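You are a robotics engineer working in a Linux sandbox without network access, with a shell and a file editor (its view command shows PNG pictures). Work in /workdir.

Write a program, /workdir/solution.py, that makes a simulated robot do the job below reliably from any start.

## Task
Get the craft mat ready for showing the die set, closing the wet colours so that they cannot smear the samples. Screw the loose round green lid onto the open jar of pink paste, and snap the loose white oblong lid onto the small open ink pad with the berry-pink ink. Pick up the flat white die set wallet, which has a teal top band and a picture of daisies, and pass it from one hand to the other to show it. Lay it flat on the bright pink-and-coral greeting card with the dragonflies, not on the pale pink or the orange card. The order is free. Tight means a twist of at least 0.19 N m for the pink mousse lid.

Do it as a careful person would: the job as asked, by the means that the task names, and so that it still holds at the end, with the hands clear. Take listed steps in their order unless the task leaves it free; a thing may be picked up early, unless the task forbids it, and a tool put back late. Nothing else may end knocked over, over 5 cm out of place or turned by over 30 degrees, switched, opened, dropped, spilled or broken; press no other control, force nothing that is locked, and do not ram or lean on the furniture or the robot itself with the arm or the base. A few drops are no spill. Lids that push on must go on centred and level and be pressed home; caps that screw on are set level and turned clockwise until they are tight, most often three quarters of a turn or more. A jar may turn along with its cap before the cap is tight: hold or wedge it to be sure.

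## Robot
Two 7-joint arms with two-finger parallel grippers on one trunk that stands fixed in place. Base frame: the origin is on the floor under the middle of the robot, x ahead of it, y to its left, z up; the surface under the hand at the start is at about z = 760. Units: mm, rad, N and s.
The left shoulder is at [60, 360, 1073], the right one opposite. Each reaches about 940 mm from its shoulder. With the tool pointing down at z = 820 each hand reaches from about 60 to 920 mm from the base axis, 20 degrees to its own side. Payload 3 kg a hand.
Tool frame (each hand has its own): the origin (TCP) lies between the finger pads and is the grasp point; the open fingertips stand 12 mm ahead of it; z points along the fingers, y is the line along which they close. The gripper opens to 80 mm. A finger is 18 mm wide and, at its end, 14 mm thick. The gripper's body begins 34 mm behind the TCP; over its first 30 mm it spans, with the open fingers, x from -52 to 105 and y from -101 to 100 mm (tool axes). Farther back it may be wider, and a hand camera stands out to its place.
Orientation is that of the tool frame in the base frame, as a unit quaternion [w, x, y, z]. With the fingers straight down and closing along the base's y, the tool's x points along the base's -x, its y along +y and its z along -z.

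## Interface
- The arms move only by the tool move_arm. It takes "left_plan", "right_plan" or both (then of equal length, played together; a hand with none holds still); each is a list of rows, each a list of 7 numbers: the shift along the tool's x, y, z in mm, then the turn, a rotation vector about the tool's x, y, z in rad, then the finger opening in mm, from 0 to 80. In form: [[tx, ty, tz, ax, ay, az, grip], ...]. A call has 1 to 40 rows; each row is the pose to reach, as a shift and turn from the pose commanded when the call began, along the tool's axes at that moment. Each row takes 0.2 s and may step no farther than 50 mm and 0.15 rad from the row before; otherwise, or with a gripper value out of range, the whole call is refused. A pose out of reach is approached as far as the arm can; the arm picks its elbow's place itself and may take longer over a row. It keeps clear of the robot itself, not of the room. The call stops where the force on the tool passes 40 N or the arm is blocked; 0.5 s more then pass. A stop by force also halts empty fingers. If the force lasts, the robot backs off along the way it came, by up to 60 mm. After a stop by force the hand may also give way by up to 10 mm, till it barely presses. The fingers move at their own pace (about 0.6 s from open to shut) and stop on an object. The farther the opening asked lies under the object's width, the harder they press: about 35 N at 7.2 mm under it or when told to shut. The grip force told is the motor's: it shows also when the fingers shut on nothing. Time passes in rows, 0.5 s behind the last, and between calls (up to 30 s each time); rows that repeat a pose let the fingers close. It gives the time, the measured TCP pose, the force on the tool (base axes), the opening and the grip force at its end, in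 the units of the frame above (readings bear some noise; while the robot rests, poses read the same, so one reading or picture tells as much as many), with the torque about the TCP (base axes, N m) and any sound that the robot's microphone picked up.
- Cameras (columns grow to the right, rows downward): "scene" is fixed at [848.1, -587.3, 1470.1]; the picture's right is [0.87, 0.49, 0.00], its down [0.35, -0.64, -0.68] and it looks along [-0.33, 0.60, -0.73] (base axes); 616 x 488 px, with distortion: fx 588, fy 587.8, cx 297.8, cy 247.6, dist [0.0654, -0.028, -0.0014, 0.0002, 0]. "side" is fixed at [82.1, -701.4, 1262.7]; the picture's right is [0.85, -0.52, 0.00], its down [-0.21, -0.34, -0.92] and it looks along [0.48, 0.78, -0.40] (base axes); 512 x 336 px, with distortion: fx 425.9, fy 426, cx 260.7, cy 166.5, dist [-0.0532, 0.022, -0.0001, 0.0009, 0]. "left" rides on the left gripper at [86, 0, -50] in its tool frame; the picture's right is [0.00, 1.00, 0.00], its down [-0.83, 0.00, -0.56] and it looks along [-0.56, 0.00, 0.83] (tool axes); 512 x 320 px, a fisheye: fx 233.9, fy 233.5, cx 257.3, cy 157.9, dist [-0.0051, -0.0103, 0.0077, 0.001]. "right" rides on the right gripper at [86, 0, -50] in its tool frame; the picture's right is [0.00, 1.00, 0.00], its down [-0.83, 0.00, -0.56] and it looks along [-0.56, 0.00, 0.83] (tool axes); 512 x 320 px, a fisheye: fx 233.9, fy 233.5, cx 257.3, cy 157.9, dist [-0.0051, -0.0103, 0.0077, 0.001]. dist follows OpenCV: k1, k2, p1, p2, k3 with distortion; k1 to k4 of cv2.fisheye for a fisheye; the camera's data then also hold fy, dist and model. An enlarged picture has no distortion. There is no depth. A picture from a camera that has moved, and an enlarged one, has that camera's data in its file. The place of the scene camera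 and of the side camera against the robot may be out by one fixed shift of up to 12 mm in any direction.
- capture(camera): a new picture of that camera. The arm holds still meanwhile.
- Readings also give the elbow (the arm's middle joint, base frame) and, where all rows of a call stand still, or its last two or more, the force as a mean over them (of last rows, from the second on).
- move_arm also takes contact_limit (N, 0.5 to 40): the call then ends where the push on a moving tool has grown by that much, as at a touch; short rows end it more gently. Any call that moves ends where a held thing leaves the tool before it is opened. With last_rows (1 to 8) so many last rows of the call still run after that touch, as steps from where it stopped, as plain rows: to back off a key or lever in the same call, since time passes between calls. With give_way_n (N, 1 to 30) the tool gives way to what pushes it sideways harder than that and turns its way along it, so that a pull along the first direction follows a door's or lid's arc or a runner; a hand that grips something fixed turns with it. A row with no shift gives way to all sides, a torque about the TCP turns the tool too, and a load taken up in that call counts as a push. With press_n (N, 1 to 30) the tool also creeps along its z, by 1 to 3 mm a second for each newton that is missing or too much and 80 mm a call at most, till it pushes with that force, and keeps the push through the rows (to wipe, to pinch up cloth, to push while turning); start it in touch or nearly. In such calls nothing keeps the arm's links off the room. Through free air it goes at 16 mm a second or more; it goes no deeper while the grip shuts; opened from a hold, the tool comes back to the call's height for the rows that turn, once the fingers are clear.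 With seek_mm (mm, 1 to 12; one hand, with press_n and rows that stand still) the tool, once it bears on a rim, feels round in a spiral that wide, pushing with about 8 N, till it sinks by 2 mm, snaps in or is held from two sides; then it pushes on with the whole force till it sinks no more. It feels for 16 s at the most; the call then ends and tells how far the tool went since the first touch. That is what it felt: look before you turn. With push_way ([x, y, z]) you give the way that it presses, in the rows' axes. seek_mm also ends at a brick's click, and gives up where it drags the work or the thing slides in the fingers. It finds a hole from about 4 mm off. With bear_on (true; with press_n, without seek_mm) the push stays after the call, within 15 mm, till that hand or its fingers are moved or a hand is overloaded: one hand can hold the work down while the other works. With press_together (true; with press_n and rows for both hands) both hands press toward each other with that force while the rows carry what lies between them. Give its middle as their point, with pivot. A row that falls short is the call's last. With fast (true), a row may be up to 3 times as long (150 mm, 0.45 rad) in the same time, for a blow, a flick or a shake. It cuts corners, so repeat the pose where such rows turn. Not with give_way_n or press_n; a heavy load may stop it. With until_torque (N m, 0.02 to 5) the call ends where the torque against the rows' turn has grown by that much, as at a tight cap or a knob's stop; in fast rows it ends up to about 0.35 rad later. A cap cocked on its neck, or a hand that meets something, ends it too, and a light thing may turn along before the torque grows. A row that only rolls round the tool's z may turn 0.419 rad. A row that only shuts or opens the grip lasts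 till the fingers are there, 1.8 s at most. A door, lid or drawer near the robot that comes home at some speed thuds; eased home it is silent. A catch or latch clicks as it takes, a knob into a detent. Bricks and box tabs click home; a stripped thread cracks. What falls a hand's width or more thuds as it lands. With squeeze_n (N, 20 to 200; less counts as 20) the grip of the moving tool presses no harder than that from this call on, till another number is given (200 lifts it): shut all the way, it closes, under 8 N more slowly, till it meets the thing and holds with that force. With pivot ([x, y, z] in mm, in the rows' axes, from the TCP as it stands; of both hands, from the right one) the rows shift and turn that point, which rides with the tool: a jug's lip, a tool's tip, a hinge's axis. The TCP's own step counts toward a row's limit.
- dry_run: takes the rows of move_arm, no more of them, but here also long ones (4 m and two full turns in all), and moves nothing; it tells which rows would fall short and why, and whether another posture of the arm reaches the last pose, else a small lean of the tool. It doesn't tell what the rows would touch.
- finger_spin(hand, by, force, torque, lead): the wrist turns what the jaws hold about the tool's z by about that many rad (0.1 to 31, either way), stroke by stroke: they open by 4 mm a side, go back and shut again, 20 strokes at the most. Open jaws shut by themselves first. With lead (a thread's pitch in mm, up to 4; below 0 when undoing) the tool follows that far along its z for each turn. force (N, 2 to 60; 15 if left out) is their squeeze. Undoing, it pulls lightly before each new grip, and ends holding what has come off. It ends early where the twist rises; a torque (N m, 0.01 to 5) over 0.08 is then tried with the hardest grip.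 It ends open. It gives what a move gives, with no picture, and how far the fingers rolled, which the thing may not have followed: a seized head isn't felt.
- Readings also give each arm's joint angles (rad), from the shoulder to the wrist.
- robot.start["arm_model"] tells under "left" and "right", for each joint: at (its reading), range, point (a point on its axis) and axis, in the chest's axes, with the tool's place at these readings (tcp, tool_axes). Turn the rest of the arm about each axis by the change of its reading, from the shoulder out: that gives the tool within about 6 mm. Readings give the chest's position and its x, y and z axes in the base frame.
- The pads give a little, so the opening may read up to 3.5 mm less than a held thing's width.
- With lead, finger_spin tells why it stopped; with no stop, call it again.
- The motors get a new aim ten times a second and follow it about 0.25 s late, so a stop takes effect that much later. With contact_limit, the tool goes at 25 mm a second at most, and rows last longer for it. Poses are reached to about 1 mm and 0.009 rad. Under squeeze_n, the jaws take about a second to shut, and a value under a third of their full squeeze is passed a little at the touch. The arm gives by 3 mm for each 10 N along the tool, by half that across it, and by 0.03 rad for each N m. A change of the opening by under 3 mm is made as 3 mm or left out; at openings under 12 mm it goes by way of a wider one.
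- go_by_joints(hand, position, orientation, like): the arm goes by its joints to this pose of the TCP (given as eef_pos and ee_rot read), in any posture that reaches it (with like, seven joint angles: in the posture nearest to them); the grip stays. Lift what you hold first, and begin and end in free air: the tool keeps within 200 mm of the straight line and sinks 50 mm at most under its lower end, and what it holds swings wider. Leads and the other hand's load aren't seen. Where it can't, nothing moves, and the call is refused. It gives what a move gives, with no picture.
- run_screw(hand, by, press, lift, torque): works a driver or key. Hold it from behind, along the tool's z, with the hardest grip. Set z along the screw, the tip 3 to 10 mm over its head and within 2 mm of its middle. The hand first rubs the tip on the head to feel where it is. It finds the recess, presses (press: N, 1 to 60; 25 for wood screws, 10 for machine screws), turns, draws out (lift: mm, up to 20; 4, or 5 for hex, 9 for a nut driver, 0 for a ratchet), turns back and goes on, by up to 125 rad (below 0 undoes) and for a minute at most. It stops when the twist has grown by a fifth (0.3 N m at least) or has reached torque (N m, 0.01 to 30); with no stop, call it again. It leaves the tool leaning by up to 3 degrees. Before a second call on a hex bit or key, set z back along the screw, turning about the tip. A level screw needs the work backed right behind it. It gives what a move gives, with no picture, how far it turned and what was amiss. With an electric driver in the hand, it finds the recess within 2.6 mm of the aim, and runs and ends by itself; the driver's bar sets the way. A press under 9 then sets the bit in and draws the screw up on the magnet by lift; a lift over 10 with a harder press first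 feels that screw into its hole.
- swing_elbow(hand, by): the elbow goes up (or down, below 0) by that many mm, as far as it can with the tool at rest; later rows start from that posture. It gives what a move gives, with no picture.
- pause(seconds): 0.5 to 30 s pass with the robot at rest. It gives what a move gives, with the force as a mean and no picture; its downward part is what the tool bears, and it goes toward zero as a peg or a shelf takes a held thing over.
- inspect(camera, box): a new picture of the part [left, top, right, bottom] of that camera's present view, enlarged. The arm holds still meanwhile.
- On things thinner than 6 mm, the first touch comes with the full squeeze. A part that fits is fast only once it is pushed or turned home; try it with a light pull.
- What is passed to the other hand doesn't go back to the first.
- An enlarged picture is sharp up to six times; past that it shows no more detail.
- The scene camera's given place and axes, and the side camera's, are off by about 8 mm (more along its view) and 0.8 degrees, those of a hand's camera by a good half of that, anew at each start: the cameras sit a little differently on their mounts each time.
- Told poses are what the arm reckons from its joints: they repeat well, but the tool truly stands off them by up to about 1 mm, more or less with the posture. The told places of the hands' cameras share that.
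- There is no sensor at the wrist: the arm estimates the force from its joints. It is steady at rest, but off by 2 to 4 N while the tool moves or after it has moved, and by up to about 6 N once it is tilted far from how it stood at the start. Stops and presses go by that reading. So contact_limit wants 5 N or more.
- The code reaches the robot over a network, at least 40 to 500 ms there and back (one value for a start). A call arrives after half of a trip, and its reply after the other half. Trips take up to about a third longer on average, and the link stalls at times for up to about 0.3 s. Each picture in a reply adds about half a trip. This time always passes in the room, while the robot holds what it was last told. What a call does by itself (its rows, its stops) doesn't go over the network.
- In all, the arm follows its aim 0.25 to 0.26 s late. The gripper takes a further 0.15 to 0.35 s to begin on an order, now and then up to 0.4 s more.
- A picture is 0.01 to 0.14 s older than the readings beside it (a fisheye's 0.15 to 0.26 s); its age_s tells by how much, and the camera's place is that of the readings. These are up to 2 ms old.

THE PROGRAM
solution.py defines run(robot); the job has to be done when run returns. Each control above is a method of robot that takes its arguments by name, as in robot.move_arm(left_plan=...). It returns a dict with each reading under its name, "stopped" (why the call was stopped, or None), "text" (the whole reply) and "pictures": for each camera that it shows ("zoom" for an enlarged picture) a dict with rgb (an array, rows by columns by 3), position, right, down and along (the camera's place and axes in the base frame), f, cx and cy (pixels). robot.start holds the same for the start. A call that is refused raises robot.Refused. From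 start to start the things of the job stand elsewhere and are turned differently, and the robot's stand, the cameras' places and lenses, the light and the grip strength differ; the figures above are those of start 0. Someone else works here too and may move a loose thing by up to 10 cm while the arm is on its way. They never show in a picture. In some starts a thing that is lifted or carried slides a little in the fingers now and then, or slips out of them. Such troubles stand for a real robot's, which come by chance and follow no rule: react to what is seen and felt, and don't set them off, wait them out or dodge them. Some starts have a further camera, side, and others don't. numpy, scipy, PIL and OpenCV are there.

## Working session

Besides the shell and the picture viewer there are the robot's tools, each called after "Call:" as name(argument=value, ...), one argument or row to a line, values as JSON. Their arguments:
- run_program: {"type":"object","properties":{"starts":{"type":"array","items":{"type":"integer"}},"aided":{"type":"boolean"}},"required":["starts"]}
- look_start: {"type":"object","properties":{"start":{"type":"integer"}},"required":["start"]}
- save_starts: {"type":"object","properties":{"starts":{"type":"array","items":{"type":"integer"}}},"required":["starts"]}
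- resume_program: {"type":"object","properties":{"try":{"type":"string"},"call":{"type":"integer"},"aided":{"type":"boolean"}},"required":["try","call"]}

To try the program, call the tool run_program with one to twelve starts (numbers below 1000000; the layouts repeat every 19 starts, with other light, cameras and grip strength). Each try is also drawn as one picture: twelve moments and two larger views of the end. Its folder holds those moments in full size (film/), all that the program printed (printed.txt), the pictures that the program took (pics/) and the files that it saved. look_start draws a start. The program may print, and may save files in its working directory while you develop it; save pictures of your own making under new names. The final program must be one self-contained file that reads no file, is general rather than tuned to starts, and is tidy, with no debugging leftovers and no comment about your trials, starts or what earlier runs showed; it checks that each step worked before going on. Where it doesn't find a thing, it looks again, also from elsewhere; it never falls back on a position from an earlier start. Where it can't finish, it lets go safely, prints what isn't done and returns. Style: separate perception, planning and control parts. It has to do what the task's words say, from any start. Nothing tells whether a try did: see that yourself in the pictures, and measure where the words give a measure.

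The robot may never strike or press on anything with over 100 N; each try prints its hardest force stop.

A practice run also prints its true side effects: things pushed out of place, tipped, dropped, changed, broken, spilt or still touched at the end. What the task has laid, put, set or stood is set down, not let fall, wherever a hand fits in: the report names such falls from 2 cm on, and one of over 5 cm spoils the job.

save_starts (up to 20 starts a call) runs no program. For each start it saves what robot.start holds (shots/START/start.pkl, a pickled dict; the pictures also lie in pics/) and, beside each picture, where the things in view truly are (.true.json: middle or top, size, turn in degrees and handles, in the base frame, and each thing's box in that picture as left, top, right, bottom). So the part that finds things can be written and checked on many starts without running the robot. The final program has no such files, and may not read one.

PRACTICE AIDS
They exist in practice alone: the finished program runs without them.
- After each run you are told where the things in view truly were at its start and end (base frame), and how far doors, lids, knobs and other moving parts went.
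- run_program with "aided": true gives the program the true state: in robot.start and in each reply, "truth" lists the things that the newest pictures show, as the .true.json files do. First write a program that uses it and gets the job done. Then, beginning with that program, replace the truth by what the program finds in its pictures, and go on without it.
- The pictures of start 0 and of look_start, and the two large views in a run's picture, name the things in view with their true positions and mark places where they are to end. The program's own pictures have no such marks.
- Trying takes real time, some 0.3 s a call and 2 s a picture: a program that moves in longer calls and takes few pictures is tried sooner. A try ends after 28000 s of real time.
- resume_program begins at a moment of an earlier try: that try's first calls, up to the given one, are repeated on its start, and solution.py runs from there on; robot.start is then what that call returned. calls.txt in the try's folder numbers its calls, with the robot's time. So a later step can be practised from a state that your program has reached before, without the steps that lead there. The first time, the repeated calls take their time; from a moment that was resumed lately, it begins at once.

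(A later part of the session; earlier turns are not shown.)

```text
truly, at the start (base frame, mm): pink mousse jar middle [783.0, -204.0, 784.0], turned -113.0 degrees; pink dye ink pad middle [539.0, -157.0, 773.0], turned -66.0 degrees; die set wallet middle [362.0, 130.0, 848.0], turned -90.0 degrees; dragonfly greeting card middle [646.0, 99.0, 769.0], turned -85.0 degrees; flower folder flap middle [639.0, 254.0, 774.0], turned to -0.0 degrees (shut 0.0, open 178.0); flower embossing folder middle [639.0, 254.0, 772.0], turned -68.0 degrees; dragonfly greeting card front middle [646.0, 99.0, 771.0], turned to -0.0 degrees (shut 0.0, open 178.0); flower folder sleeve middle [669.0, 266.0, 773.0], turned -68.0 degrees; leaf folder flap middle [607.0, 289.0, 769.0], turned to -0.0 degrees (shut 0.0, open 178.0); leaf embossing folder middle [607.0, 289.0, 767.0], turned -59.0 degrees; leaf folder sleeve middle [634.0, 305.0, 768.0], turned -59.0 degrees; glass craft mat middle [645.0, 47.0, 763.0], turned -90.0 degrees; pink blending tool middle [580.0, -305.0, 796.0], turned -90.0 degrees; white blending tool middle [650.0, -302.0, 796.0], turned -90.0 degrees; punch lever middle [699.0, -390.0, 807.0], turned to -0.0 degrees (shut 0.0, open 15.0); yellow blending tool middle [510.0, -305.0, 796.0], turned -90.0 degrees
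truly, at the end (base frame, mm): pink mousse jar middle [790.0, -207.0, 784.0], turned 140.0 degrees; pink dye ink pad middle [541.0, -154.0, 773.0], turned -66.0 degrees; die set wallet middle [362.0, 130.0, 848.0], turned -90.0 degrees; dragonfly greeting card middle [646.0, 99.0, 769.0], turned -85.0 degrees; yellow pigment pad lid middle [669.0, -168.0, 815.0], turned -119.0 degrees; pink mousse lid middle [790.0, -207.0, 800.0], turned 138.0 degrees; yellow pigment ink pad middle [669.0, -168.0, 809.0], turned -119.0 degrees; red pigment pad lid middle [670.0, -166.0, 797.0], turned -114.0 degrees; red pigment ink pad middle [670.0, -166.0, 791.0], turned -114.0 degrees; green pigment pad lid middle [668.0, -163.0, 779.0], turned -112.0 degrees; green pigment ink pad middle [668.0, -163.0, 773.0], turned -112.0 degrees; white blending tool middle [650.0, -302.0, 796.0], turned -90.0 degrees; glue stick middle [865.0, -295.0, 808.0], turned -90.0 degrees; punch lever middle [699.0, -390.0, 807.0], turned to -0.0 degrees (shut 0.0, open 15.0); pink blending tool middle [580.0, -305.0, 796.0], turned -90.0 degrees; coral dye pad lid middle [556.0, -194.0, 778.0], turned -66.0 degrees
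truly, parts that move: flower folder flap turns from 0 (shut) to 178 (open) degrees: -0 at the start, -0 to -0 on the way, -0 at the end; dragonfly greeting card front turns from 0 (shut) to 178 (open) degrees: -0 at the start, -0 to -0 on the way, -0 at the end; leaf folder flap turns from 0 (shut) to 178 (open) degrees: -0 at the start, -0 to -0 on the way, -0 at the end; punch lever turns from 0 (shut) to 15 (open) degrees: -0 at the start, -0 to -0 on the way, -0 at the end; orange card flap turns from 0 (shut) to 178 (open) degrees: -0 at the start, -0 to -0 on the way, -0 at the end; die wallet cover turns from 0 (shut) to 178 (open) degrees: -0 at the start, -0 to -0 on the way, -0 at the end
 39.0 q [0.229, 0.815, -0.033, 1.66, -0.593, 0.307, -2.133] stop None 
   TRUE [('pink mousse jar', [786.0, -204.0, 784.0], -161.0, 0, [766.0, 802.0], None), ('pink mousse lid', [786.0, -204.0, 802.0], 108.0, 0, [795.0, 809.0], None)]
stroke3 0.03 right t 89.0 p [ 784.2 -202.5  816. ] dp [ 2.7  1.5 -0.4] dR [ 15.25 -19.42  -3.39] F [-2.6, -0.7, 27.6] T [-0.07, -0.11, -0.02] w 66.7 38.7 q [0.218, 0.813, -0.023, 1.663, -0.59, 0.302, -2.133] stop None 
   TRUE [('pink mousse jar', [786.0, -203.0, 784.0], -163.0, 0, [766.0, 802.0], None), ('pink mousse lid', [786.0, -203.0, 801.0], 54.0, 0, [794.0, 808.0], None)]
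stroke4 0.05 right t 102.2 p [ 784.4 -199.1  817.6] dp [2.9 4.9 1.2] dR [  0.63 -17.51   7.59] F [3.9, 6.6, 29.0] T [-0.62, 0.14, 0.1] w 65.0 38.7 q [0.227, 0.812, -0.026, 1.655, -0.599, 0.316, -2.135] stop None 
   TRUE [('pink mousse jar', [791.0, -201.0, 784.0], -172.0, 0, [766.0, 802.0], None), ('pink mousse lid', [791.0, -201.0, 801.0], -5.0, 1, [794.0, 808.0], None)]
stroke5 0.01 right t 115.0 p [ 784.6 -199.3  816.5] dp [3.1 4.7 0.1] dR [  5.71 -22.1    0.82] F [1.6, 5.3, 29.3] T [-0.27, 0.05, 0.01] w 65.3 39.2 q [0.23, 0.813, -0.031, 1.658, -0.599, 0.305, -2.124] stop None 
   TRUE [('pink mousse jar', [791.0, -201.0, 784.0], -179.0, 0, [766.0, 802.0], None), ('pink mousse lid', [791.0, -201.0, 800.0], -59.0, 0, [793.0, 807.0], None)]
stroke6 0.07 right t 128.1 p [ 783.6 -198.2  817. ] dp [2.1 5.8 0.6] dR [ 15.47 -19.46   4.79] F [1.3, 7.4, 28.0] T [0.01, -0.08, 0.11] w 65.0 39.0 q [0.22, 0.812, -0.017, 1.662, -0.593, 0.305, -2.135] stop None 
   TRUE [('pink mousse jar', [790.0, -200.0, 784.0], 177.0, 0, [766.0, 802.0], None), ('pink mousse lid', [789.0, -200.0, 800.0], -114.0, 0, [793.0, 807.0], None)]
stroke7 0.03 right t 141.2 p [ 783.2 -199.3  816.6] dp [1.7 4.7 0.2] dR [ 20.04 -18.09   3.65] F [0.2, 7.1, 27.6] T [0.24, -0.01, -0.02] w 65.1 38.9 q [0.211, 0.81, -0.01, 1.665, -0.592, 0.298, -2.138] stop None 
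   TRUE [('pink mousse jar', [789.0, -201.0, 784.0], 170.0, 0, [766.0, 802.0], None), ('pink mousse lid', [789.0, -201.0, 800.0], -169.0, 0, [793.0, 806.0], None)]
stroke8 0.19 right t 154.2 p [ 784.  -203.8  817. ] dp [2.5 0.2 0.6] dR [  1.45 -19.59  11.96] F [0.5, 0.5, 29.3] T [-0.22, 0.05, 0.25] w 64.8 38.3 q [0.218, 0.81, -0.023, 1.663, -0.606, 0.307, -2.138] stop None 
   TRUE [('pink mousse jar', [790.0, -206.0, 784.0], 138.0, 0, [766.0, 802.0], None), ('pink mousse lid', [790.0, -206.0, 799.0], 136.0, 0, [792.0, 806.0], None)]

start 3: the program ran to its end; ended at 142 s after 114 calls; force stops 0; side effects: none; picture: runs/006_start3/film.png
truly, at the start (base frame, mm): pink mousse jar middle [771.0, -224.0, 784.0], turned 90.0 degrees; pink dye ink pad middle [539.0, -157.0, 773.0], turned -66.0 degrees; die set wallet middle [362.0, 130.0, 848.0], turned -90.0 degrees; dragonfly greeting card middle [646.0, 99.0, 769.0], turned -85.0 degrees; yellow blending tool middle [510.0, -305.0, 796.0], turned -90.0 degrees; dragonfly greeting card front middle [646.0, 99.0, 771.0], turned to -0.0 degrees (shut 0.0, open 178.0); flower folder flap middle [639.0, 254.0, 774.0], turned to -0.0 degrees (shut 0.0, open 178.0); flower embossing folder middle [639.0, 254.0, 772.0], turned -68.0 degrees; pink blending tool middle [580.0, -305.0, 796.0], turned -90.0 degrees; flower folder sleeve middle [669.0, 266.0, 773.0], turned -68.0 degrees; wooden stamp middle [485.0, -405.0, 772.0], turned -82.0 degrees; wooden stamp middle [550.0, -390.0, 772.0], turned -96.0 degrees; glass craft mat middle [645.0, 47.0, 763.0], turned -90.0 degrees; leaf folder flap middle [607.0, 289.0, 769.0], turned to -0.0 degrees (shut 0.0, open 178.0); leaf embossing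 folder middle [607.0, 289.0, 767.0], turned -59.0 degrees; leaf folder sleeve middle [634.0, 305.0, 768.0], turned -59.0 degrees
truly, at the end (base frame, mm): pink mousse jar middle [778.0, -221.0, 784.0], turned -45.0 degrees; pink dye ink pad middle [540.0, -157.0, 773.0], turned -66.0 degrees; die set wallet middle [362.0, 130.0, 848.0], turned -90.0 degrees; dragonfly greeting card middle [646.0, 99.0, 769.0], turned -85.0 degrees; yellow pigment pad lid middle [669.0, -168.0, 815.0], turned -119.0 degrees; pink mousse lid middle [778.0, -221.0, 799.0], turned 137.0 degrees; yellow pigment ink pad middle [669.0, -168.0, 809.0], turned -119.0 degrees; red pigment pad lid middle [670.0, -166.0, 797.0], turned -114.0 degrees; red pigment ink pad middle [670.0, -166.0, 791.0], turned -114.0 degrees; green pigment pad lid middle [668.0, -163.0, 779.0], turned -112.0 degrees; white blending tool middle [650.0, -302.0, 796.0], turned -90.0 degrees; green pigment ink pad middle [668.0, -163.0, 773.0], turned -112.0 degrees; glue stick middle [865.0, -295.0, 808.0], turned -90.0 degrees; punch lever middle [699.0, -390.0, 807.0], turned to -0.0 degrees (shut 0.0, open 15.0); pink blending tool middle [580.0, -305.0, 796.0], turned -90.0 degrees; coral dye pad lid middle [558.0, -194.0, 778.0], turned -66.0 degrees
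truly, parts that move: dragonfly greeting card front turns from 0 (shut) to 178 (open) degrees: -0 at the start, -0 to -0 on the way, -0 at the end; flower folder flap turns from 0 (shut) to 178 (open) degrees: -0 at the start, -0 to -0 on the way, -0 at the end; leaf folder flap turns from 0 (shut) to 178 (open) degrees: -0 at the start, -0 to -0 on the way, -0 at the end; punch lever turns from 0 (shut) to 15 (open) degrees: -0 at the start, -0 to -0 on the way, -0 at the end; peach card blank front turns from 0 (shut) to 178 (open) degrees: 2.4 at the start, 2.4 to 2.4 on the way, 2.4 at the end; orange card flap turns from 0 (shut) to 178 (open) degrees: -0 at the start, -0 to -0 on the way, -0 at the end; die wallet cover turns from 0 (shut) to 178 (open) degrees: -0 at the start, -0 to -0 on the way, -0 at the end
[0.225, 0.798, -0.065, 1.714, -0.6, 0.264, -2.133] stop None 
   TRUE [('pink mousse jar', [777.0, -223.0, 784.0], 78.0, 0, [766.0, 802.0], None), ('pink mousse lid', [777.0, -223.0, 801.0], 106.0, 0, [794.0, 808.0], None)]
stroke3 -0.04 right t 80.4 p [ 776.  -222.7  806.7] dp [ 5.  -0.2 -3.2] dR [ -7.47 -20.81  -4.38] F [6.5, -5.8, 28.6] T [-0.34, 0.6, -0.05] w 66.3 35.6 q [0.237, 0.805, -0.077, 1.71, -0.602, 0.258, -2.124] stop None 
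   TRUE [('pink mousse jar', [778.0, -222.0, 784.0], 76.0, 0, [766.0, 802.0], None), ('pink mousse lid', [778.0, -223.0, 801.0], 46.0, 0, [794.0, 808.0], None)]
stroke4 -0.10 right t 91.9 p [ 776.4 -223.8  805.9] dp [ 5.4 -1.3 -4. ] dR [ -3.46 -16.96  -1.44] F [7.4, -4.5, 27.3] T [-0.4, 0.2, -0.06] w 67.3 37.0 q [0.223, 0.806, -0.063, 1.709, -0.6, 0.26, -2.135] stop None 
   TRUE [('pink mousse jar', [775.0, -223.0, 784.0], 77.0, 0, [766.0, 802.0], None), ('pink mousse lid', [775.0, -223.0, 800.0], -8.0, 0, [793.0, 807.0], None)]
stroke5 -0.02 right t 103.2 p [ 776.  -224.5  803.6] dp [ 5.  -2.  -6.3] dR [  1.7  -17.63  -6.39] F [4.1, -5.4, 27.9] T [-0.09, 0.08, -0.09] w 68.0 37.7 q [0.222, 0.81, -0.063, 1.709, -0.602, 0.255, -2.128] stop None 
   TRUE [('pink mousse jar', [777.0, -224.0, 784.0], 74.0, 0, [766.0, 802.0], None), ('pink mousse lid', [777.0, -224.0, 800.0], -63.0, 0, [793.0, 807.0], None)]
stroke6 0.00 right t 114.8 p [ 773.9 -221.4  803.1] dp [ 2.9  1.1 -6.8] dR [  6.61 -20.26   7.  ] F [2.5, -1.8, 22.8] T [0.17, -0.11, 0.01] w 67.6 36.9 q [0.222, 0.806, -0.059, 1.717, -0.607, 0.243, -2.131] stop None 
   TRUE [('pink mousse jar', [776.0, -221.0, 784.0], 63.0, 0, [766.0, 802.0], None), ('pink mousse lid', [776.0, -221.0, 799.0], -113.0, 0, [793.0, 806.0], None)]
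stroke7 0.21 right t 125.9 p [ 774.7 -220.3  808.8] dp [ 3.7  2.2 -1.1] dR [  4.42 -21.94   6.63] F [1.8, -1.6, 29.0] T [-0.08, 0.03, 0.28] w 66.1 36.0 q [0.22, 0.798, -0.056, 1.717, -0.606, 0.251, -2.136] stop None 
   TRUE [('pink mousse jar', [777.0, -220.0, 784.0], 12.0, 0, [766.0, 802.0], None), ('pink mousse lid', [777.0, -220.0, 799.0], -166.0, 0, [793.0, 806.0], None)]
stroke8 0.11 right t 137.5 p [ 774.7 -220.2  806.9] dp [ 3.7  2.3 -3. ] dR [  0.94 -23.45  12.06] F [2.9, -0.3, 29.5] T [-0.12, 0.17, 0.07] w 66.1 36.3 q [0.222, 0.801, -0.059, 1.716, -0.611, 0.248, -2.135] stop None 
   TRUE [('pink mousse jar', [778.0, -220.0, 784.0], -44.0, 0, [766.0, 802.0], None), ('pink mousse lid', [778.0, -220.0, 799.0], 137.0, 0, [793.0, 806.0], None)]

start 4: the program ran to its end; ended at 152 s after 114 calls; force stops 0; side effects: none; picture: runs/006_start4/film.png
truly, at the start (base frame, mm): pink mousse jar middle [832.0, -103.0, 784.0], turned 1.0 degrees; pink dye ink pad middle [589.0, -107.0, 773.0], turned -66.0 degrees; die set wallet middle [412.0, 180.0, 848.0], turned -90.0 degrees; dragonfly greeting card middle [696.0, 149.0, 769.0], turned -85.0 degrees; die wallet cover middle [412.0, 180.0, 850.0], turned to -0.0 degrees (shut 0.0, open 178.0); wooden card rack middle [440.0, 180.0, 803.0], turned -90.0 degrees; yellow blending tool middle [560.0, -255.0, 796.0], turned -90.0 degrees; pink blending tool middle [630.0, -255.0, 796.0], turned -90.0 degrees; yellow pigment pad lid middle [719.0, -118.0, 815.0], turned -119.0 degrees; coral dye pad lid middle [606.0, -144.0, 778.0], turned -66.0 degrees; yellow pigment ink pad middle [719.0, -118.0, 809.0], turned -119.0 degrees; coral dye ink pad middle [606.0, -144.0, 773.0],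 turned -66.0 degrees; white blending tool middle [700.0, -252.0, 796.0], turned -90.0 degrees; red pigment pad lid middle [720.0, -116.0, 797.0], turned -114.0 degrees; pink mousse lid middle [450.0, 0.0, 767.0], turned -90.0 degrees; red pigment ink pad middle [720.0, -116.0, 791.0], turned -114.0 degrees
truly, at the end (base frame, mm): pink mousse jar middle [841.0, -104.0, 784.0], turned -68.0 degrees; pink dye ink pad middle [587.0, -108.0, 773.0], turned -66.0 degrees; die set wallet middle [412.0, 180.0, 848.0], turned -90.0 degrees; dragonfly greeting card middle [696.0, 149.0, 769.0], turned -85.0 degrees; yellow pigment pad lid middle [719.0, -118.0, 815.0], turned -119.0 degrees; yellow pigment ink pad middle [719.0, -118.0, 809.0], turned -119.0 degrees; pink mousse lid middle [841.0, -104.0, 800.0], turned 141.0 degrees; red pigment pad lid middle [720.0, -116.0, 797.0], turned -114.0 degrees; red pigment ink pad middle [720.0, -116.0, 791.0], turned -114.0 degrees; green pigment pad lid middle [718.0, -113.0, 779.0], turned -112.0 degrees; green pigment ink pad middle [718.0, -113.0, 773.0], turned -112.0 degrees; pale pink greeting card front middle [746.0, 44.0, 771.0], turned to -0.0 degrees (shut 0.0, open 178.0); white blending tool middle [700.0, -252.0, 796.0], turned -90.0 degrees; pale pink greeting card middle [746.0, 44.0, 770.0], turned -104.0 degrees; orange greeting card middle [677.0, 12.0, 767.0], turned -111.0 degrees; glue stick middle [915.0, -245.0, 808.0], turned -90.0 degrees
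truly, parts that move: die wallet cover turns from 0 (shut) to 178 (open) degrees: -0 at the start, -0 to -0 on the way, -0 at the end; peach card blank front turns from 0 (shut) to 178 (open) degrees: 2.4 at the start, 2.4 to 2.4 on the way, 2.4 at the end; orange card flap turns from 0 (shut) to 178 (open) degrees: -0 at the start, -0 to -0 on the way, -0 at the end; dragonfly greeting card front turns from 0 (shut) to 178 (open) degrees: -0 at the start, -0 to -0 on the way, -0 at the end; pale pink greeting card front turns from 0 (shut) to 178 (open) degrees: -0 at the start, -0 to -0 on the way, -0 at the end
 q [0.291, 1.072, 0.075, 1.173, -0.586, 0.588, -2.128] stop None 
   TRUE [('pink mousse jar', [839.0, -103.0, 784.0], -12.0, 0, [766.0, 802.0], None), ('pink mousse lid', [839.0, -103.0, 802.0], 108.0, 0, [795.0, 809.0], None)]
stroke3 0.21 right t 84.0 p [ 838.7 -103.6  812.8] dp [ 4.2 -0.6 -4.5] dR [-16.22 -10.9    3.87] F [1.1, -2.9, 28.9] T [-0.64, 0.08, 0.36] w 67.0 21.1 q [0.288, 1.075, 0.079, 1.164, -0.579, 0.6, -2.14] stop None 
   TRUE [('pink mousse jar', [837.0, -104.0, 784.0], -14.0, 0, [766.0, 802.0], None), ('pink mousse lid', [837.0, -104.0, 801.0], 51.0, 0, [794.0, 808.0], None)]
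stroke4 0.26 right t 96.6 p [ 839.2 -105.1  812. ] dp [ 4.7 -2.1 -5.3] dR [-19.37 -14.86  -2.94] F [3.5, -5.4, 28.0] T [-0.63, 0.38, 0.32] w 67.2 21.5 q [0.295, 1.075, 0.068, 1.164, -0.581, 0.599, -2.129] stop None 
   TRUE [('pink mousse jar', [837.0, -105.0, 784.0], -16.0, 0, [766.0, 802.0], None), ('pink mousse lid', [837.0, -105.0, 801.0], -7.0, 0, [794.0, 808.0], None)]
stroke5 0.15 right t 109.4 p [ 838.7 -105.7  817.9] dp [ 4.2 -2.7  0.6] dR [ -6.51 -18.53   2.06] F [0.9, -7.2, 30.6] T [-0.18, 0.07, 0.23] w 65.1 22.2 q [0.284, 1.058, 0.075, 1.185, -0.579, 0.585, -2.135] stop None 
   TRUE [('pink mousse jar', [835.0, -105.0, 784.0], -18.0, 0, [766.0, 802.0], None), ('pink mousse lid', [835.0, -105.0, 800.0], -62.0, 0, [793.0, 807.0], None)]
stroke6 0.18 right t 122.0 p [ 838.8 -106.4  817.4] dp [ 4.3 -3.4  0.1] dR [ -9.27 -16.19  -2.73] F [0.5, -8.0, 31.2] T [-0.02, 0.09, 0.3] w 65.5 21.3 q [0.288, 1.059, 0.073, 1.182, -0.576, 0.588, -2.135] stop None 
   TRUE [('pink mousse jar', [838.0, -106.0, 784.0], -20.0, 0, [766.0, 802.0], None), ('pink mousse lid', [838.0, -106.0, 800.0], -117.0, 0, [793.0, 807.0], None)]
stroke7 0.25 right t 134.6 p [ 838.  -103.5  811. ] dp [ 3.5 -0.5 -6.3] dR [  6.49 -17.83   9.13] F [-1.5, -6.3, 29.0] T [0.23, -0.19, 0.4] w 66.1 21.9 q [0.284, 1.07, 0.077, 1.185, -0.571, 0.564, -2.142] stop None 
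   TRUE [('pink mousse jar', [841.0, -104.0, 784.0], -21.0, 0, [766.0, 802.0], None), ('pink mousse lid', [841.0, -104.0, 799.0], -166.0, 0, [793.0, 806.0], None)]
stroke8 0.33 right t 147.3 p [ 837.6 -100.8  816.7] dp [ 3.1  2.2 -0.6] dR [  3.1  -15.42  16.4 ] F [1.5, -2.6, 30.7] T [0.08, 0.17, 0.36] w 65.1 21.8 q [0.284, 1.061, 0.082, 1.185, -0.571, 0.576, -2.15] stop None 
   TRUE [('pink mousse jar', [842.0, -102.0, 784.0], -69.0, 0, [766.0, 802.0], None), ('pink mousse lid', [842.0, -102.0, 799.0], 140.0, 0, [793.0, 806.0], None)]

start 5: the program ran to its end; ended at 161 s after 114 calls; force stops 0; side effects: none; picture: runs/006_start5/film.png
truly, at the start (base frame, mm): pink mousse jar middle [825.0, -208.0, 784.0], turned 16.0 degrees; pink dye ink pad middle [589.0, -157.0, 773.0], turned -66.0 degrees; die set wallet middle [412.0, 130.0, 848.0], turned -90.0 degrees; dragonfly greeting card middle [696.0, 99.0, 769.0], turned -85.0 degrees; die wallet cover middle [412.0, 130.0, 850.0], turned to -0.0 degrees (shut 0.0, open 178.0); blue cleaning cloth middle [358.0, -742.0, 761.0], its own corners [[251.0, -645.0, 761.0], [259.0, -843.0, 761.0], [458.0, -835.0, 761.0], [450.0, -638.0, 761.0]], 100% lying open; wooden card rack middle [440.0, 130.0, 803.0], turned -90.0 degrees; dragonfly greeting card front middle [696.0, 99.0, 771.0], turned to -0.0 degrees (shut 0.0, open 178.0); flower folder flap middle [689.0, 254.0, 774.0], turned to -0.0 degrees (shut 0.0, open 178.0); flower embossing folder middle [689.0, 254.0, 772.0], turned -68.0 degrees; leaf folder flap middle [657.0, 289.0, 769.0], turned to -0.0 degrees (shut 0.0, open 178.0); glass craft mat middle [695.0, 47.0, 763.0], turned -90.0 degrees; leaf embossing folder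 middle [657.0, 289.0, 767.0], turned -59.0 degrees; orange card flap middle [635.0, -25.0, 768.0], turned to -0.0 degrees (shut 0.0, open 178.0); white card blank front middle [585.0, -710.0, 764.0], turned to 2.4 degrees (shut 0.0, open 178.0); white card blank middle [585.0, -710.0, 760.0], turned -92.0 degrees
truly, at the end (base frame, mm): pink mousse jar middle [829.0, -207.0, 784.0], turned -49.0 degrees; pink dye ink pad middle [591.0, -156.0, 773.0], turned -66.0 degrees; die set wallet middle [412.0, 130.0, 848.0], turned -90.0 degrees; dragonfly greeting card middle [696.0, 99.0, 769.0], turned -85.0 degrees; yellow pigment pad lid middle [719.0, -168.0, 815.0], turned -119.0 degrees; yellow pigment ink pad middle [719.0, -168.0, 809.0], turned -119.0 degrees; pink mousse lid middle [829.0, -207.0, 800.0], turned 140.0 degrees; red pigment pad lid middle [720.0, -166.0, 797.0], turned -114.0 degrees; red pigment ink pad middle [720.0, -166.0, 791.0], turned -114.0 degrees; green pigment pad lid middle [718.0, -163.0, 779.0], turned -112.0 degrees; green pigment ink pad middle [718.0, -163.0, 773.0], turned -112.0 degrees; white blending tool middle [700.0, -302.0, 796.0], turned -90.0 degrees; glue stick middle [915.0, -295.0, 808.0], turned -90.0 degrees; pink blending tool middle [630.0, -305.0, 796.0], turned -90.0 degrees; punch lever middle [749.0, -390.0, 807.0], turned to -0.0 degrees (shut 0.0, open 15.0); coral dye pad lid middle [606.0, -194.0, 778.0], turned -66.0 degrees
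truly, parts that move: die wallet cover turns from 0 (shut) to 178 (open) degrees: -0 at the start, -0 to -0 on the way, -0 at the end; dragonfly greeting card front turns from 0 (shut) to 178 (open) degrees: -0 at the start, -0 to -0 on the way, -0 at the end; flower folder flap turns from 0 (shut) to 178 (open) degrees: -0 at the start, -0 to -0 on the way, -0 at the end; leaf folder flap turns from 0 (shut) to 178 (open) degrees: -0 at the start, -0 to -0 on the way, -0 at the end; orange card flap turns from 0 (shut) to 178 (open) degrees: -0 at the start, -0 to -0 on the way, -0 at the end; white card blank front turns from 0 (shut) to 178 (open) degrees: 2.4 at the start, 2.4 to 2.4 on the way, 2.4 at the end; peach card blank front turns from 0 (shut) to 178 (open) degrees: 2.4 at the start, 2.4 to 2.4 on the way, 2.4 at the end; punch lever turns from 0 (shut) to 15 (open) degrees: -0 at the start, -0 to -0 on the way, -0 at the end
0.01] w 66.1 30.0 q [0.066, 0.93, 0.159, 1.443, -0.733, 0.445, -2.126] stop None 
   TRUE [('pink mousse jar', [825.0, -207.0, 784.0], 11.0, 0, [766.0, 802.0], None), ('pink mousse lid', [825.0, -207.0, 802.0], 108.0, 0, [795.0, 808.0], None)]
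stroke3 0.02 right t 89.7 p [ 826.6 -207.4  814.7] dp [ 4.1  0.6 -3.1] dR [  0.67 -15.54  -0.64] F [0.4, -2.7, 29.8] T [-0.18, 0.17, 0.01] w 66.5 29.0 q [0.077, 0.935, 0.148, 1.438, -0.714, 0.447, -2.138] stop None 
   TRUE [('pink mousse jar', [827.0, -206.0, 784.0], 9.0, 0, [766.0, 802.0], None), ('pink mousse lid', [827.0, -206.0, 801.0], 48.0, 0, [794.0, 808.0], None)]
stroke4 0.05 right t 102.5 p [ 827.6 -207.2  817. ] dp [ 5.1  0.8 -0.8] dR [ 12.71 -17.12   0.  ] F [2.7, -2.1, 27.5] T [0.42, -0.15, 0.09] w 66.6 29.3 q [0.077, 0.93, 0.145, 1.442, -0.695, 0.435, -2.149] stop None 
   TRUE [('pink mousse jar', [827.0, -206.0, 784.0], 7.0, 0, [766.0, 802.0], None), ('pink mousse lid', [827.0, -206.0, 801.0], -8.0, 0, [794.0, 808.0], None)]
stroke5 0.01 right t 116.1 p [ 827.6 -206.3  816.2] dp [ 5.1  1.7 -1.6] dR [ 11.09 -22.81   4.04] F [2.9, -1.9, 29.1] T [0.25, 0.04, 0.13] w 67.7 30.1 q [0.089, 0.932, 0.131, 1.443, -0.686, 0.424, -2.152] stop None 
   TRUE [('pink mousse jar', [827.0, -205.0, 784.0], 5.0, 0, [766.0, 802.0], None), ('pink mousse lid', [827.0, -205.0, 800.0], -62.0, 0, [793.0, 807.0], None)]
stroke6 0.01 right t 128.9 p [ 826.2 -202.6  816.9] dp [ 3.7  5.4 -0.9] dR [ 17.32 -23.63   3.39] F [6.5, 2.9, 28.4] T [0.52, 0.0, 0.09] w 66.0 30.2 q [0.098, 0.927, 0.124, 1.45, -0.675, 0.417, -2.15] stop None 
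   TRUE [('pink mousse jar', [830.0, -203.0, 784.0], 10.0, 0, [766.0, 802.0], None), ('pink mousse lid', [830.0, -203.0, 800.0], -110.0, 0, [793.0, 807.0], None)]
stroke7 0.08 right t 142.1 p [ 825.8 -203.6  812. ] dp [ 3.3  4.4 -5.8] dR [  8.47 -24.43   5.6 ] F [3.1, 3.4, 27.1] T [-0.06, 0.15, 0.12] w 66.1 30.4 q [0.11, 0.935, 0.108, 1.447, -0.672, 0.414, -2.152] stop None 
   TRUE [('pink mousse jar', [830.0, -204.0, 784.0], -2.0, 0, [766.0, 802.0], None), ('pink mousse lid', [830.0, -204.0, 799.0], -165.0, 0, [793.0, 806.0], None)]
stroke8 0.16 right t 155.3 p [ 825.8 -205.4  818.3] dp [3.3 2.6 0.5] dR [  2.53 -11.41  11.98] F [3.7, -0.7, 28.8] T [0.04, 0.29, 0.11] w 64.9 30.1 q [0.101, 0.922, 0.119, 1.45, -0.66, 0.433, -2.178] stop None 
   TRUE [('pink mousse jar', [829.0, -205.0, 784.0], -50.0, 0, [766.0, 802.0], None), ('pink mousse lid', [829.0, -205.0, 799.0], 139.0, 0, [793.0, 806.0], None)]

start 6: the program ran to its end; ended at 166 s after 114 calls; force stops 0; side effects: mousse pink was pushed out of place; mousse pink/cap is still touched; picture: runs/006_start6/film.png
truly, at the start (base frame, mm): pink mousse jar middle [832.0, -60.0, 784.0], turned -138.0 degrees; pink dye ink pad middle [589.0, -57.0, 773.0], turned -66.0 degrees; die set wallet middle [413.0, 230.0, 848.0], turned -90.0 degrees; dragonfly greeting card middle [697.0, 199.0, 769.0], turned -85.0 degrees; die wallet cover middle [413.0, 230.0, 850.0], turned to -0.0 degrees (shut 0.0, open 178.0); wooden card rack middle [440.0, 230.0, 803.0], turned -90.0 degrees; pink blending tool middle [630.0, -205.0, 796.0], turned -90.0 degrees; yellow blending tool middle [560.0, -205.0, 796.0], turned -90.0 degrees; coral dye pad lid middle [606.0, -94.0, 778.0], turned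 -66.0 degrees; yellow pigment pad lid middle [719.0, -68.0, 815.0], turned -119.0 degrees; coral dye ink pad middle [606.0, -94.0, 773.0], turned -66.0 degrees; yellow pigment ink pad middle [719.0, -68.0, 809.0], turned -119.0 degrees; white blending tool middle [700.0, -202.0, 796.0], turned -90.0 degrees; red pigment pad lid middle [720.0, -66.0, 797.0], turned -114.0 degrees; red pigment ink pad middle [720.0, -66.0, 791.0], turned -114.0 degrees; green pigment pad lid middle [718.0, -63.0, 779.0], turned -112.0 degrees
truly, at the end (base frame, mm): pink mousse jar middle [821.0, 20.0, 784.0], turned 170.0 degrees; pink dye ink pad middle [587.0, -57.0, 773.0], turned -66.0 degrees; die set wallet middle [413.0, 230.0, 848.0], turned -90.0 degrees; dragonfly greeting card middle [687.0, 199.0, 770.0], turned -87.0 degrees; pink mousse lid middle [782.0, -59.0, 908.0], turned 23.0 degrees; yellow pigment pad lid middle [716.0, -66.0, 815.0], turned -114.0 degrees; yellow pigment ink pad middle [716.0, -66.0, 809.0], turned -114.0 degrees; red pigment pad lid middle [720.0, -66.0, 797.0], turned -114.0 degrees; red pigment ink pad middle [720.0, -66.0, 791.0], turned -114.0 degrees; green pigment pad lid middle [718.0, -63.0, 779.0], turned -112.0 degrees; green pigment ink pad middle [718.0, -63.0, 773.0], turned -112.0 degrees; white blending tool middle [700.0, -202.0, 796.0], turned -90.0 degrees; orange greeting card middle [677.0, 62.0, 767.0], turned -111.0 degrees; glue stick middle [915.0, -195.0, 808.0], turned -90.0 degrees; coral dye pad lid middle [606.0, -94.0, 778.0], turned -66.0 degrees; blue card offcut middle [945.0, -85.0, 760.0], turned -16.0 degrees
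truly, parts that move: die wallet cover turns from 0 (shut) to 178 (open) degrees: -0 at the start, -0 to -0 on the way, -0 at the end; orange card flap turns from 0 (shut) to 178 (open) degrees: -0 at the start, -0 to -0 on the way, -0 at the end; dragonfly greeting card front turns from 0 (shut) to 178 (open) degrees: -0 at the start, -0 to -0 on the way, -0 at the end; pale pink greeting card front turns from 0 (shut) to 178 (open) degrees: -0 at the start, -0 to -0 on the way, -0 at the end
9, 0.1] w 18.6 39.0 q [0.344, 1.107, 0.099, 1.075, -0.597, 0.667, -2.087] stop None 
   TRUE [('pink mousse jar', [816.0, -16.0, 784.0], 157.0, 0, [766.0, 802.0], None), ('pink mousse lid', [844.0, -67.0, 800.0], 140.0, 68, [754.0, 845.0], None)]
stroke3 0.06 right t 75.6 p [834.  -52.  816.7] dp [ 2.   5.5 -0.4] dR [ 14.65 -17.38   0.43] F [-4.3, 2.1, 29.9] T [0.04, 0.16, 0.07] w 2.8 38.9 q [0.34, 1.129, 0.105, 1.056, -0.576, 0.658, -2.101] stop None 
   TRUE [('pink mousse jar', [820.0, -1.0, 784.0], 163.0, 0, [766.0, 802.0], None), ('pink mousse lid', [838.0, -48.0, 799.0], 166.0, 92, [753.0, 845.0], None)]
stroke4 0.06 right t 87.6 p [832.6 -54.3 787.3] dp [  0.6   3.2 -29.8] dR [ 15.08 -17.43  -1.51] F [-1.2, 1.0, 19.2] T [-0.25, 0.04, 0.05] w 0.0 21.5 q [0.349, 1.182, 0.086, 1.031, -0.574, 0.625, -2.087] stop None 
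   TRUE [('pink mousse jar', [821.0, 2.0, 784.0], 164.0, 0, [766.0, 802.0], None), ('pink mousse lid', [821.0, -69.0, 776.0], 161.0, 173, [764.0, 789.0], None)]
stroke5 0.08 right t 108.3 p [833.4 -56.6 783.7] dp [  1.4   0.9 -33.4] dR [  2.86 -13.86  -0.27] F [-3.9, -3.4, 20.2] T [-0.27, 0.05, 0.14] w 0.0 30.5 q [0.351, 1.194, 0.082, 1.018, -0.576, 0.635, -2.093] stop None 
   TRUE [('pink mousse jar', [821.0, 20.0, 784.0], 170.0, 0, [766.0, 802.0], None), ('pink mousse lid', [833.0, -55.0, 773.0], -140.0, 180, [766.0, 779.0], None)]
stroke6 0.06 right t 124.3 p [833.3 -57.2 784. ] dp [  1.3   0.3 -33.1] dR [ 1.92 -9.35 -2.49] F [-1.4, -2.6, 21.5] T [-0.36, 0.21, 0.06] w 0.0 28.2 q [0.349, 1.194, 0.084, 1.016, -0.576, 0.639, -2.093] stop None 
   TRUE [('pink mousse jar', [821.0, 20.0, 784.0], 170.0, 0, [766.0, 802.0], None), ('pink mousse lid', [837.0, -63.0, 773.0], -92.0, 180, [766.0, 779.0], None)]
stroke7 0.12 right t 140.2 p [833.  -57.4 783.8] dp [  1.    0.1 -33.3] dR [ 6.47 -7.98 -3.62] F [-0.6, -2.3, 20.7] T [-0.32, 0.13, 0.1] w 0.0 30.2 q [0.347, 1.192, 0.086, 1.021, -0.576, 0.635, -2.093] stop None 
   TRUE [('pink mousse jar', [821.0, 20.0, 784.0], 170.0, 0, [766.0, 802.0], None), ('pink mousse lid', [837.0, -55.0, 773.0], -43.0, 180, [766.0, 779.0], None)]
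stroke8 0.06 right t 157.3 p [833.1 -57.6 783.8] dp [  1.1  -0.1 -33.3] dR [ 4.28 -9.66 -3.99] F [-1.8, -3.4, 21.2] T [-0.29, -0.01, 0.07] w 0.0 30.0 q [0.349, 1.19, 0.084, 1.023, -0.576, 0.635, -2.091] stop None 
   TRUE [('pink mousse jar', [821.0, 20.0, 784.0], 170.0, 0, [766.0, 802.0], None), ('pink mousse lid', [831.0, -59.0, 773.0], 23.0, 180, [766.0, 779.0], None)]

start 7: the program ran to its end; ended at 164 s after 114 calls; force stops 0; side effects: none; picture: runs/006_start7/film.png
truly, at the start (base frame, mm): pink mousse jar middle [832.0, -172.0, 784.0], turned -16.0 degrees; pink dye ink pad middle [589.0, -107.0, 773.0], turned -66.0 degrees; die set wallet middle [412.0, 180.0, 848.0], turned -90.0 degrees; dragonfly greeting card middle [696.0, 149.0, 769.0], turned -85.0 degrees; yellow blending tool middle [560.0, -255.0, 796.0], turned -90.0 degrees; pink blending tool middle [630.0, -255.0, 796.0], turned -90.0 degrees; die wallet cover middle [412.0, 180.0, 850.0], turned to -0.0 degrees (shut 0.0, open 178.0); wooden stamp middle [600.0, -340.0, 772.0], turned -96.0 degrees; wooden stamp middle [535.0, -355.0, 772.0], turned -82.0 degrees; coral dye pad lid middle [606.0, -144.0, 778.0], turned -66.0 degrees; coral dye ink pad middle [606.0, -144.0, 773.0], turned -66.0 degrees; white blending tool middle [700.0, -252.0, 796.0], turned -90.0 degrees; pink dye pad lid middle [450.0, -120.0, 766.0], turned -90.0 degrees; yellow pigment pad lid middle [719.0, -118.0, 815.0], turned -119.0 degrees; wooden card rack middle [440.0, 180.0, 803.0], turned -90.0 degrees; yellow pigment ink pad middle [719.0, -118.0, 809.0], turned -119.0 degrees
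truly, at the end (base frame, mm): pink mousse jar middle [839.0, -169.0, 784.0], turned -110.0 degrees; pink dye ink pad middle [590.0, -107.0, 773.0], turned -66.0 degrees; die set wallet middle [412.0, 180.0, 848.0], turned -90.0 degrees; dragonfly greeting card middle [696.0, 149.0, 769.0], turned -85.0 degrees; pink mousse lid middle [839.0, -169.0, 800.0], turned 131.0 degrees; yellow pigment pad lid middle [719.0, -118.0, 815.0], turned -119.0 degrees; yellow pigment ink pad middle [719.0, -118.0, 809.0], turned -119.0 degrees; red pigment pad lid middle [720.0, -116.0, 797.0], turned -114.0 degrees; red pigment ink pad middle [720.0, -116.0, 791.0], turned -114.0 degrees; green pigment pad lid middle [718.0, -113.0, 779.0], turned -112.0 degrees; green pigment ink pad middle [718.0, -113.0, 773.0], turned -112.0 degrees; white blending tool middle [700.0, -252.0, 796.0], turned -90.0 degrees; glue stick middle [915.0, -245.0, 808.0], turned -90.0 degrees; punch lever middle [749.0, -340.0, 807.0], turned to -0.0 degrees (shut 0.0, open 15.0); pink blending tool middle [630.0, -255.0, 796.0], turned -90.0 degrees; flower punch middle [750.0, -340.0, 778.0], turned -90.0 degrees
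truly, parts that move: die wallet cover turns from 0 (shut) to 178 (open) degrees: -0 at the start, -0 to -0 on the way, -0 at the end; punch lever turns from 0 (shut) to 15 (open) degrees: -0 at the start, -0 to -0 on the way, -0 at the end; orange card flap turns from 0 (shut) to 178 (open) degrees: -0 at the start, -0 to -0 on the way, -0 at the end; dragonfly greeting card front turns from 0 (shut) to 178 (open) degrees: -0 at the start, -0 to -0 on the way, -0 at the end
9 q [0.192, 0.997, 0.079, 1.318, -0.602, 0.487, -2.173] stop None 
   TRUE [('pink mousse jar', [844.0, -168.0, 784.0], -85.0, 0, [766.0, 802.0], None), ('pink mousse lid', [844.0, -168.0, 802.0], 97.0, 0, [795.0, 809.0], None)]
stroke3 0.05 right t 89.3 p [ 838.5 -165.1  816.5] dp [ 3.   6.9 -0.2] dR [ 10.53 -27.13   3.9 ] F [1.5, 6.5, 28.1] T [0.01, -0.18, 0.05] w 65.9 42.0 q [0.187, 0.99, 0.086, 1.328, -0.599, 0.475, -2.175] stop None 
   TRUE [('pink mousse jar', [842.0, -166.0, 784.0], -88.0, 0, [766.0, 802.0], None), ('pink mousse lid', [842.0, -166.0, 801.0], 43.0, 0, [795.0, 808.0], None)]
stroke4 0.21 right t 102.8 p [ 838.6 -166.   816.3] dp [ 3.1  6.  -0.4] dR [  3.99 -21.88   8.56] F [0.5, 5.4, 27.4] T [0.03, -0.32, 0.29] w 66.0 41.5 q [0.188, 0.991, 0.082, 1.326, -0.599, 0.48, -2.178] stop None 
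   TRUE [('pink mousse jar', [842.0, -167.0, 784.0], -94.0, 0, [766.0, 802.0], None), ('pink mousse lid', [842.0, -167.0, 801.0], -12.0, 0, [794.0, 808.0], None)]
stroke5 0.15 right t 116.4 p [ 838.1 -165.4  816.4] dp [ 2.6  6.6 -0.3] dR [  3.99 -21.88   8.56] F [1.8, 4.9, 26.8] T [0.21, -0.15, 0.06] w 66.0 41.8 q [0.188, 0.99, 0.084, 1.326, -0.597, 0.483, -2.178] stop None 
   TRUE [('pink mousse jar', [841.0, -165.0, 784.0], -99.0, 0, [766.0, 802.0], None), ('pink mousse lid', [841.0, -166.0, 801.0], -69.0, 0, [794.0, 808.0], None)]
stroke6 0.14 right t 130.1 p [ 837.7 -165.2  816.3] dp [ 2.2  6.8 -0.4] dR [ -1.64 -23.1    5.39] F [-1.1, 5.9, 28.8] T [-0.14, -0.19, 0.13] w 66.5 41.4 q [0.195, 0.99, 0.077, 1.328, -0.6, 0.482, -2.173] stop None 
   TRUE [('pink mousse jar', [841.0, -166.0, 784.0], -103.0, 1, [766.0, 802.0], None), ('pink mousse lid', [841.0, -166.0, 800.0], -124.0, 1, [793.0, 808.0], None)]
stroke7 0.15 right t 145.1 p [ 837.7 -166.4  815.6] dp [ 2.2  5.6 -1.1] dR [ -0.02 -17.42   1.35] F [0.0, 4.5, 28.9] T [0.13, 0.12, 0.12] w 67.0 41.1 q [0.194, 0.99, 0.079, 1.326, -0.595, 0.487, -2.175] stop None 
   TRUE [('pink mousse jar', [837.0, -166.0, 784.0], -103.0, 0, [766.0, 802.0], None), ('pink mousse lid', [837.0, -166.0, 800.0], -176.0, 0, [793.0, 807.0], None)]
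stroke8 0.17 right t 158.8 p [ 838.1 -168.9  816.1] dp [ 2.6  3.1 -0.6] dR [  6.49 -17.83   9.13] F [-0.1, 0.1, 28.3] T [0.19, -0.07, 0.31] w 66.1 41.6 q [0.182, 0.988, 0.087, 1.332, -0.592, 0.48, -2.189] stop None 
   TRUE [('pink mousse jar', [838.0, -169.0, 784.0], -109.0, 0, [766.0, 802.0], None), ('pink mousse lid', [838.0, -169.0, 799.0], 131.0, 0, [793.0, 806.0], None)]

start 8: the program crashed; ended at 115 s after 90 calls; force stops 1, the hardest at 40 N; side effects: mousse pink was pushed out of place; glass mat is still touched; picture: runs/006_start8/film.png
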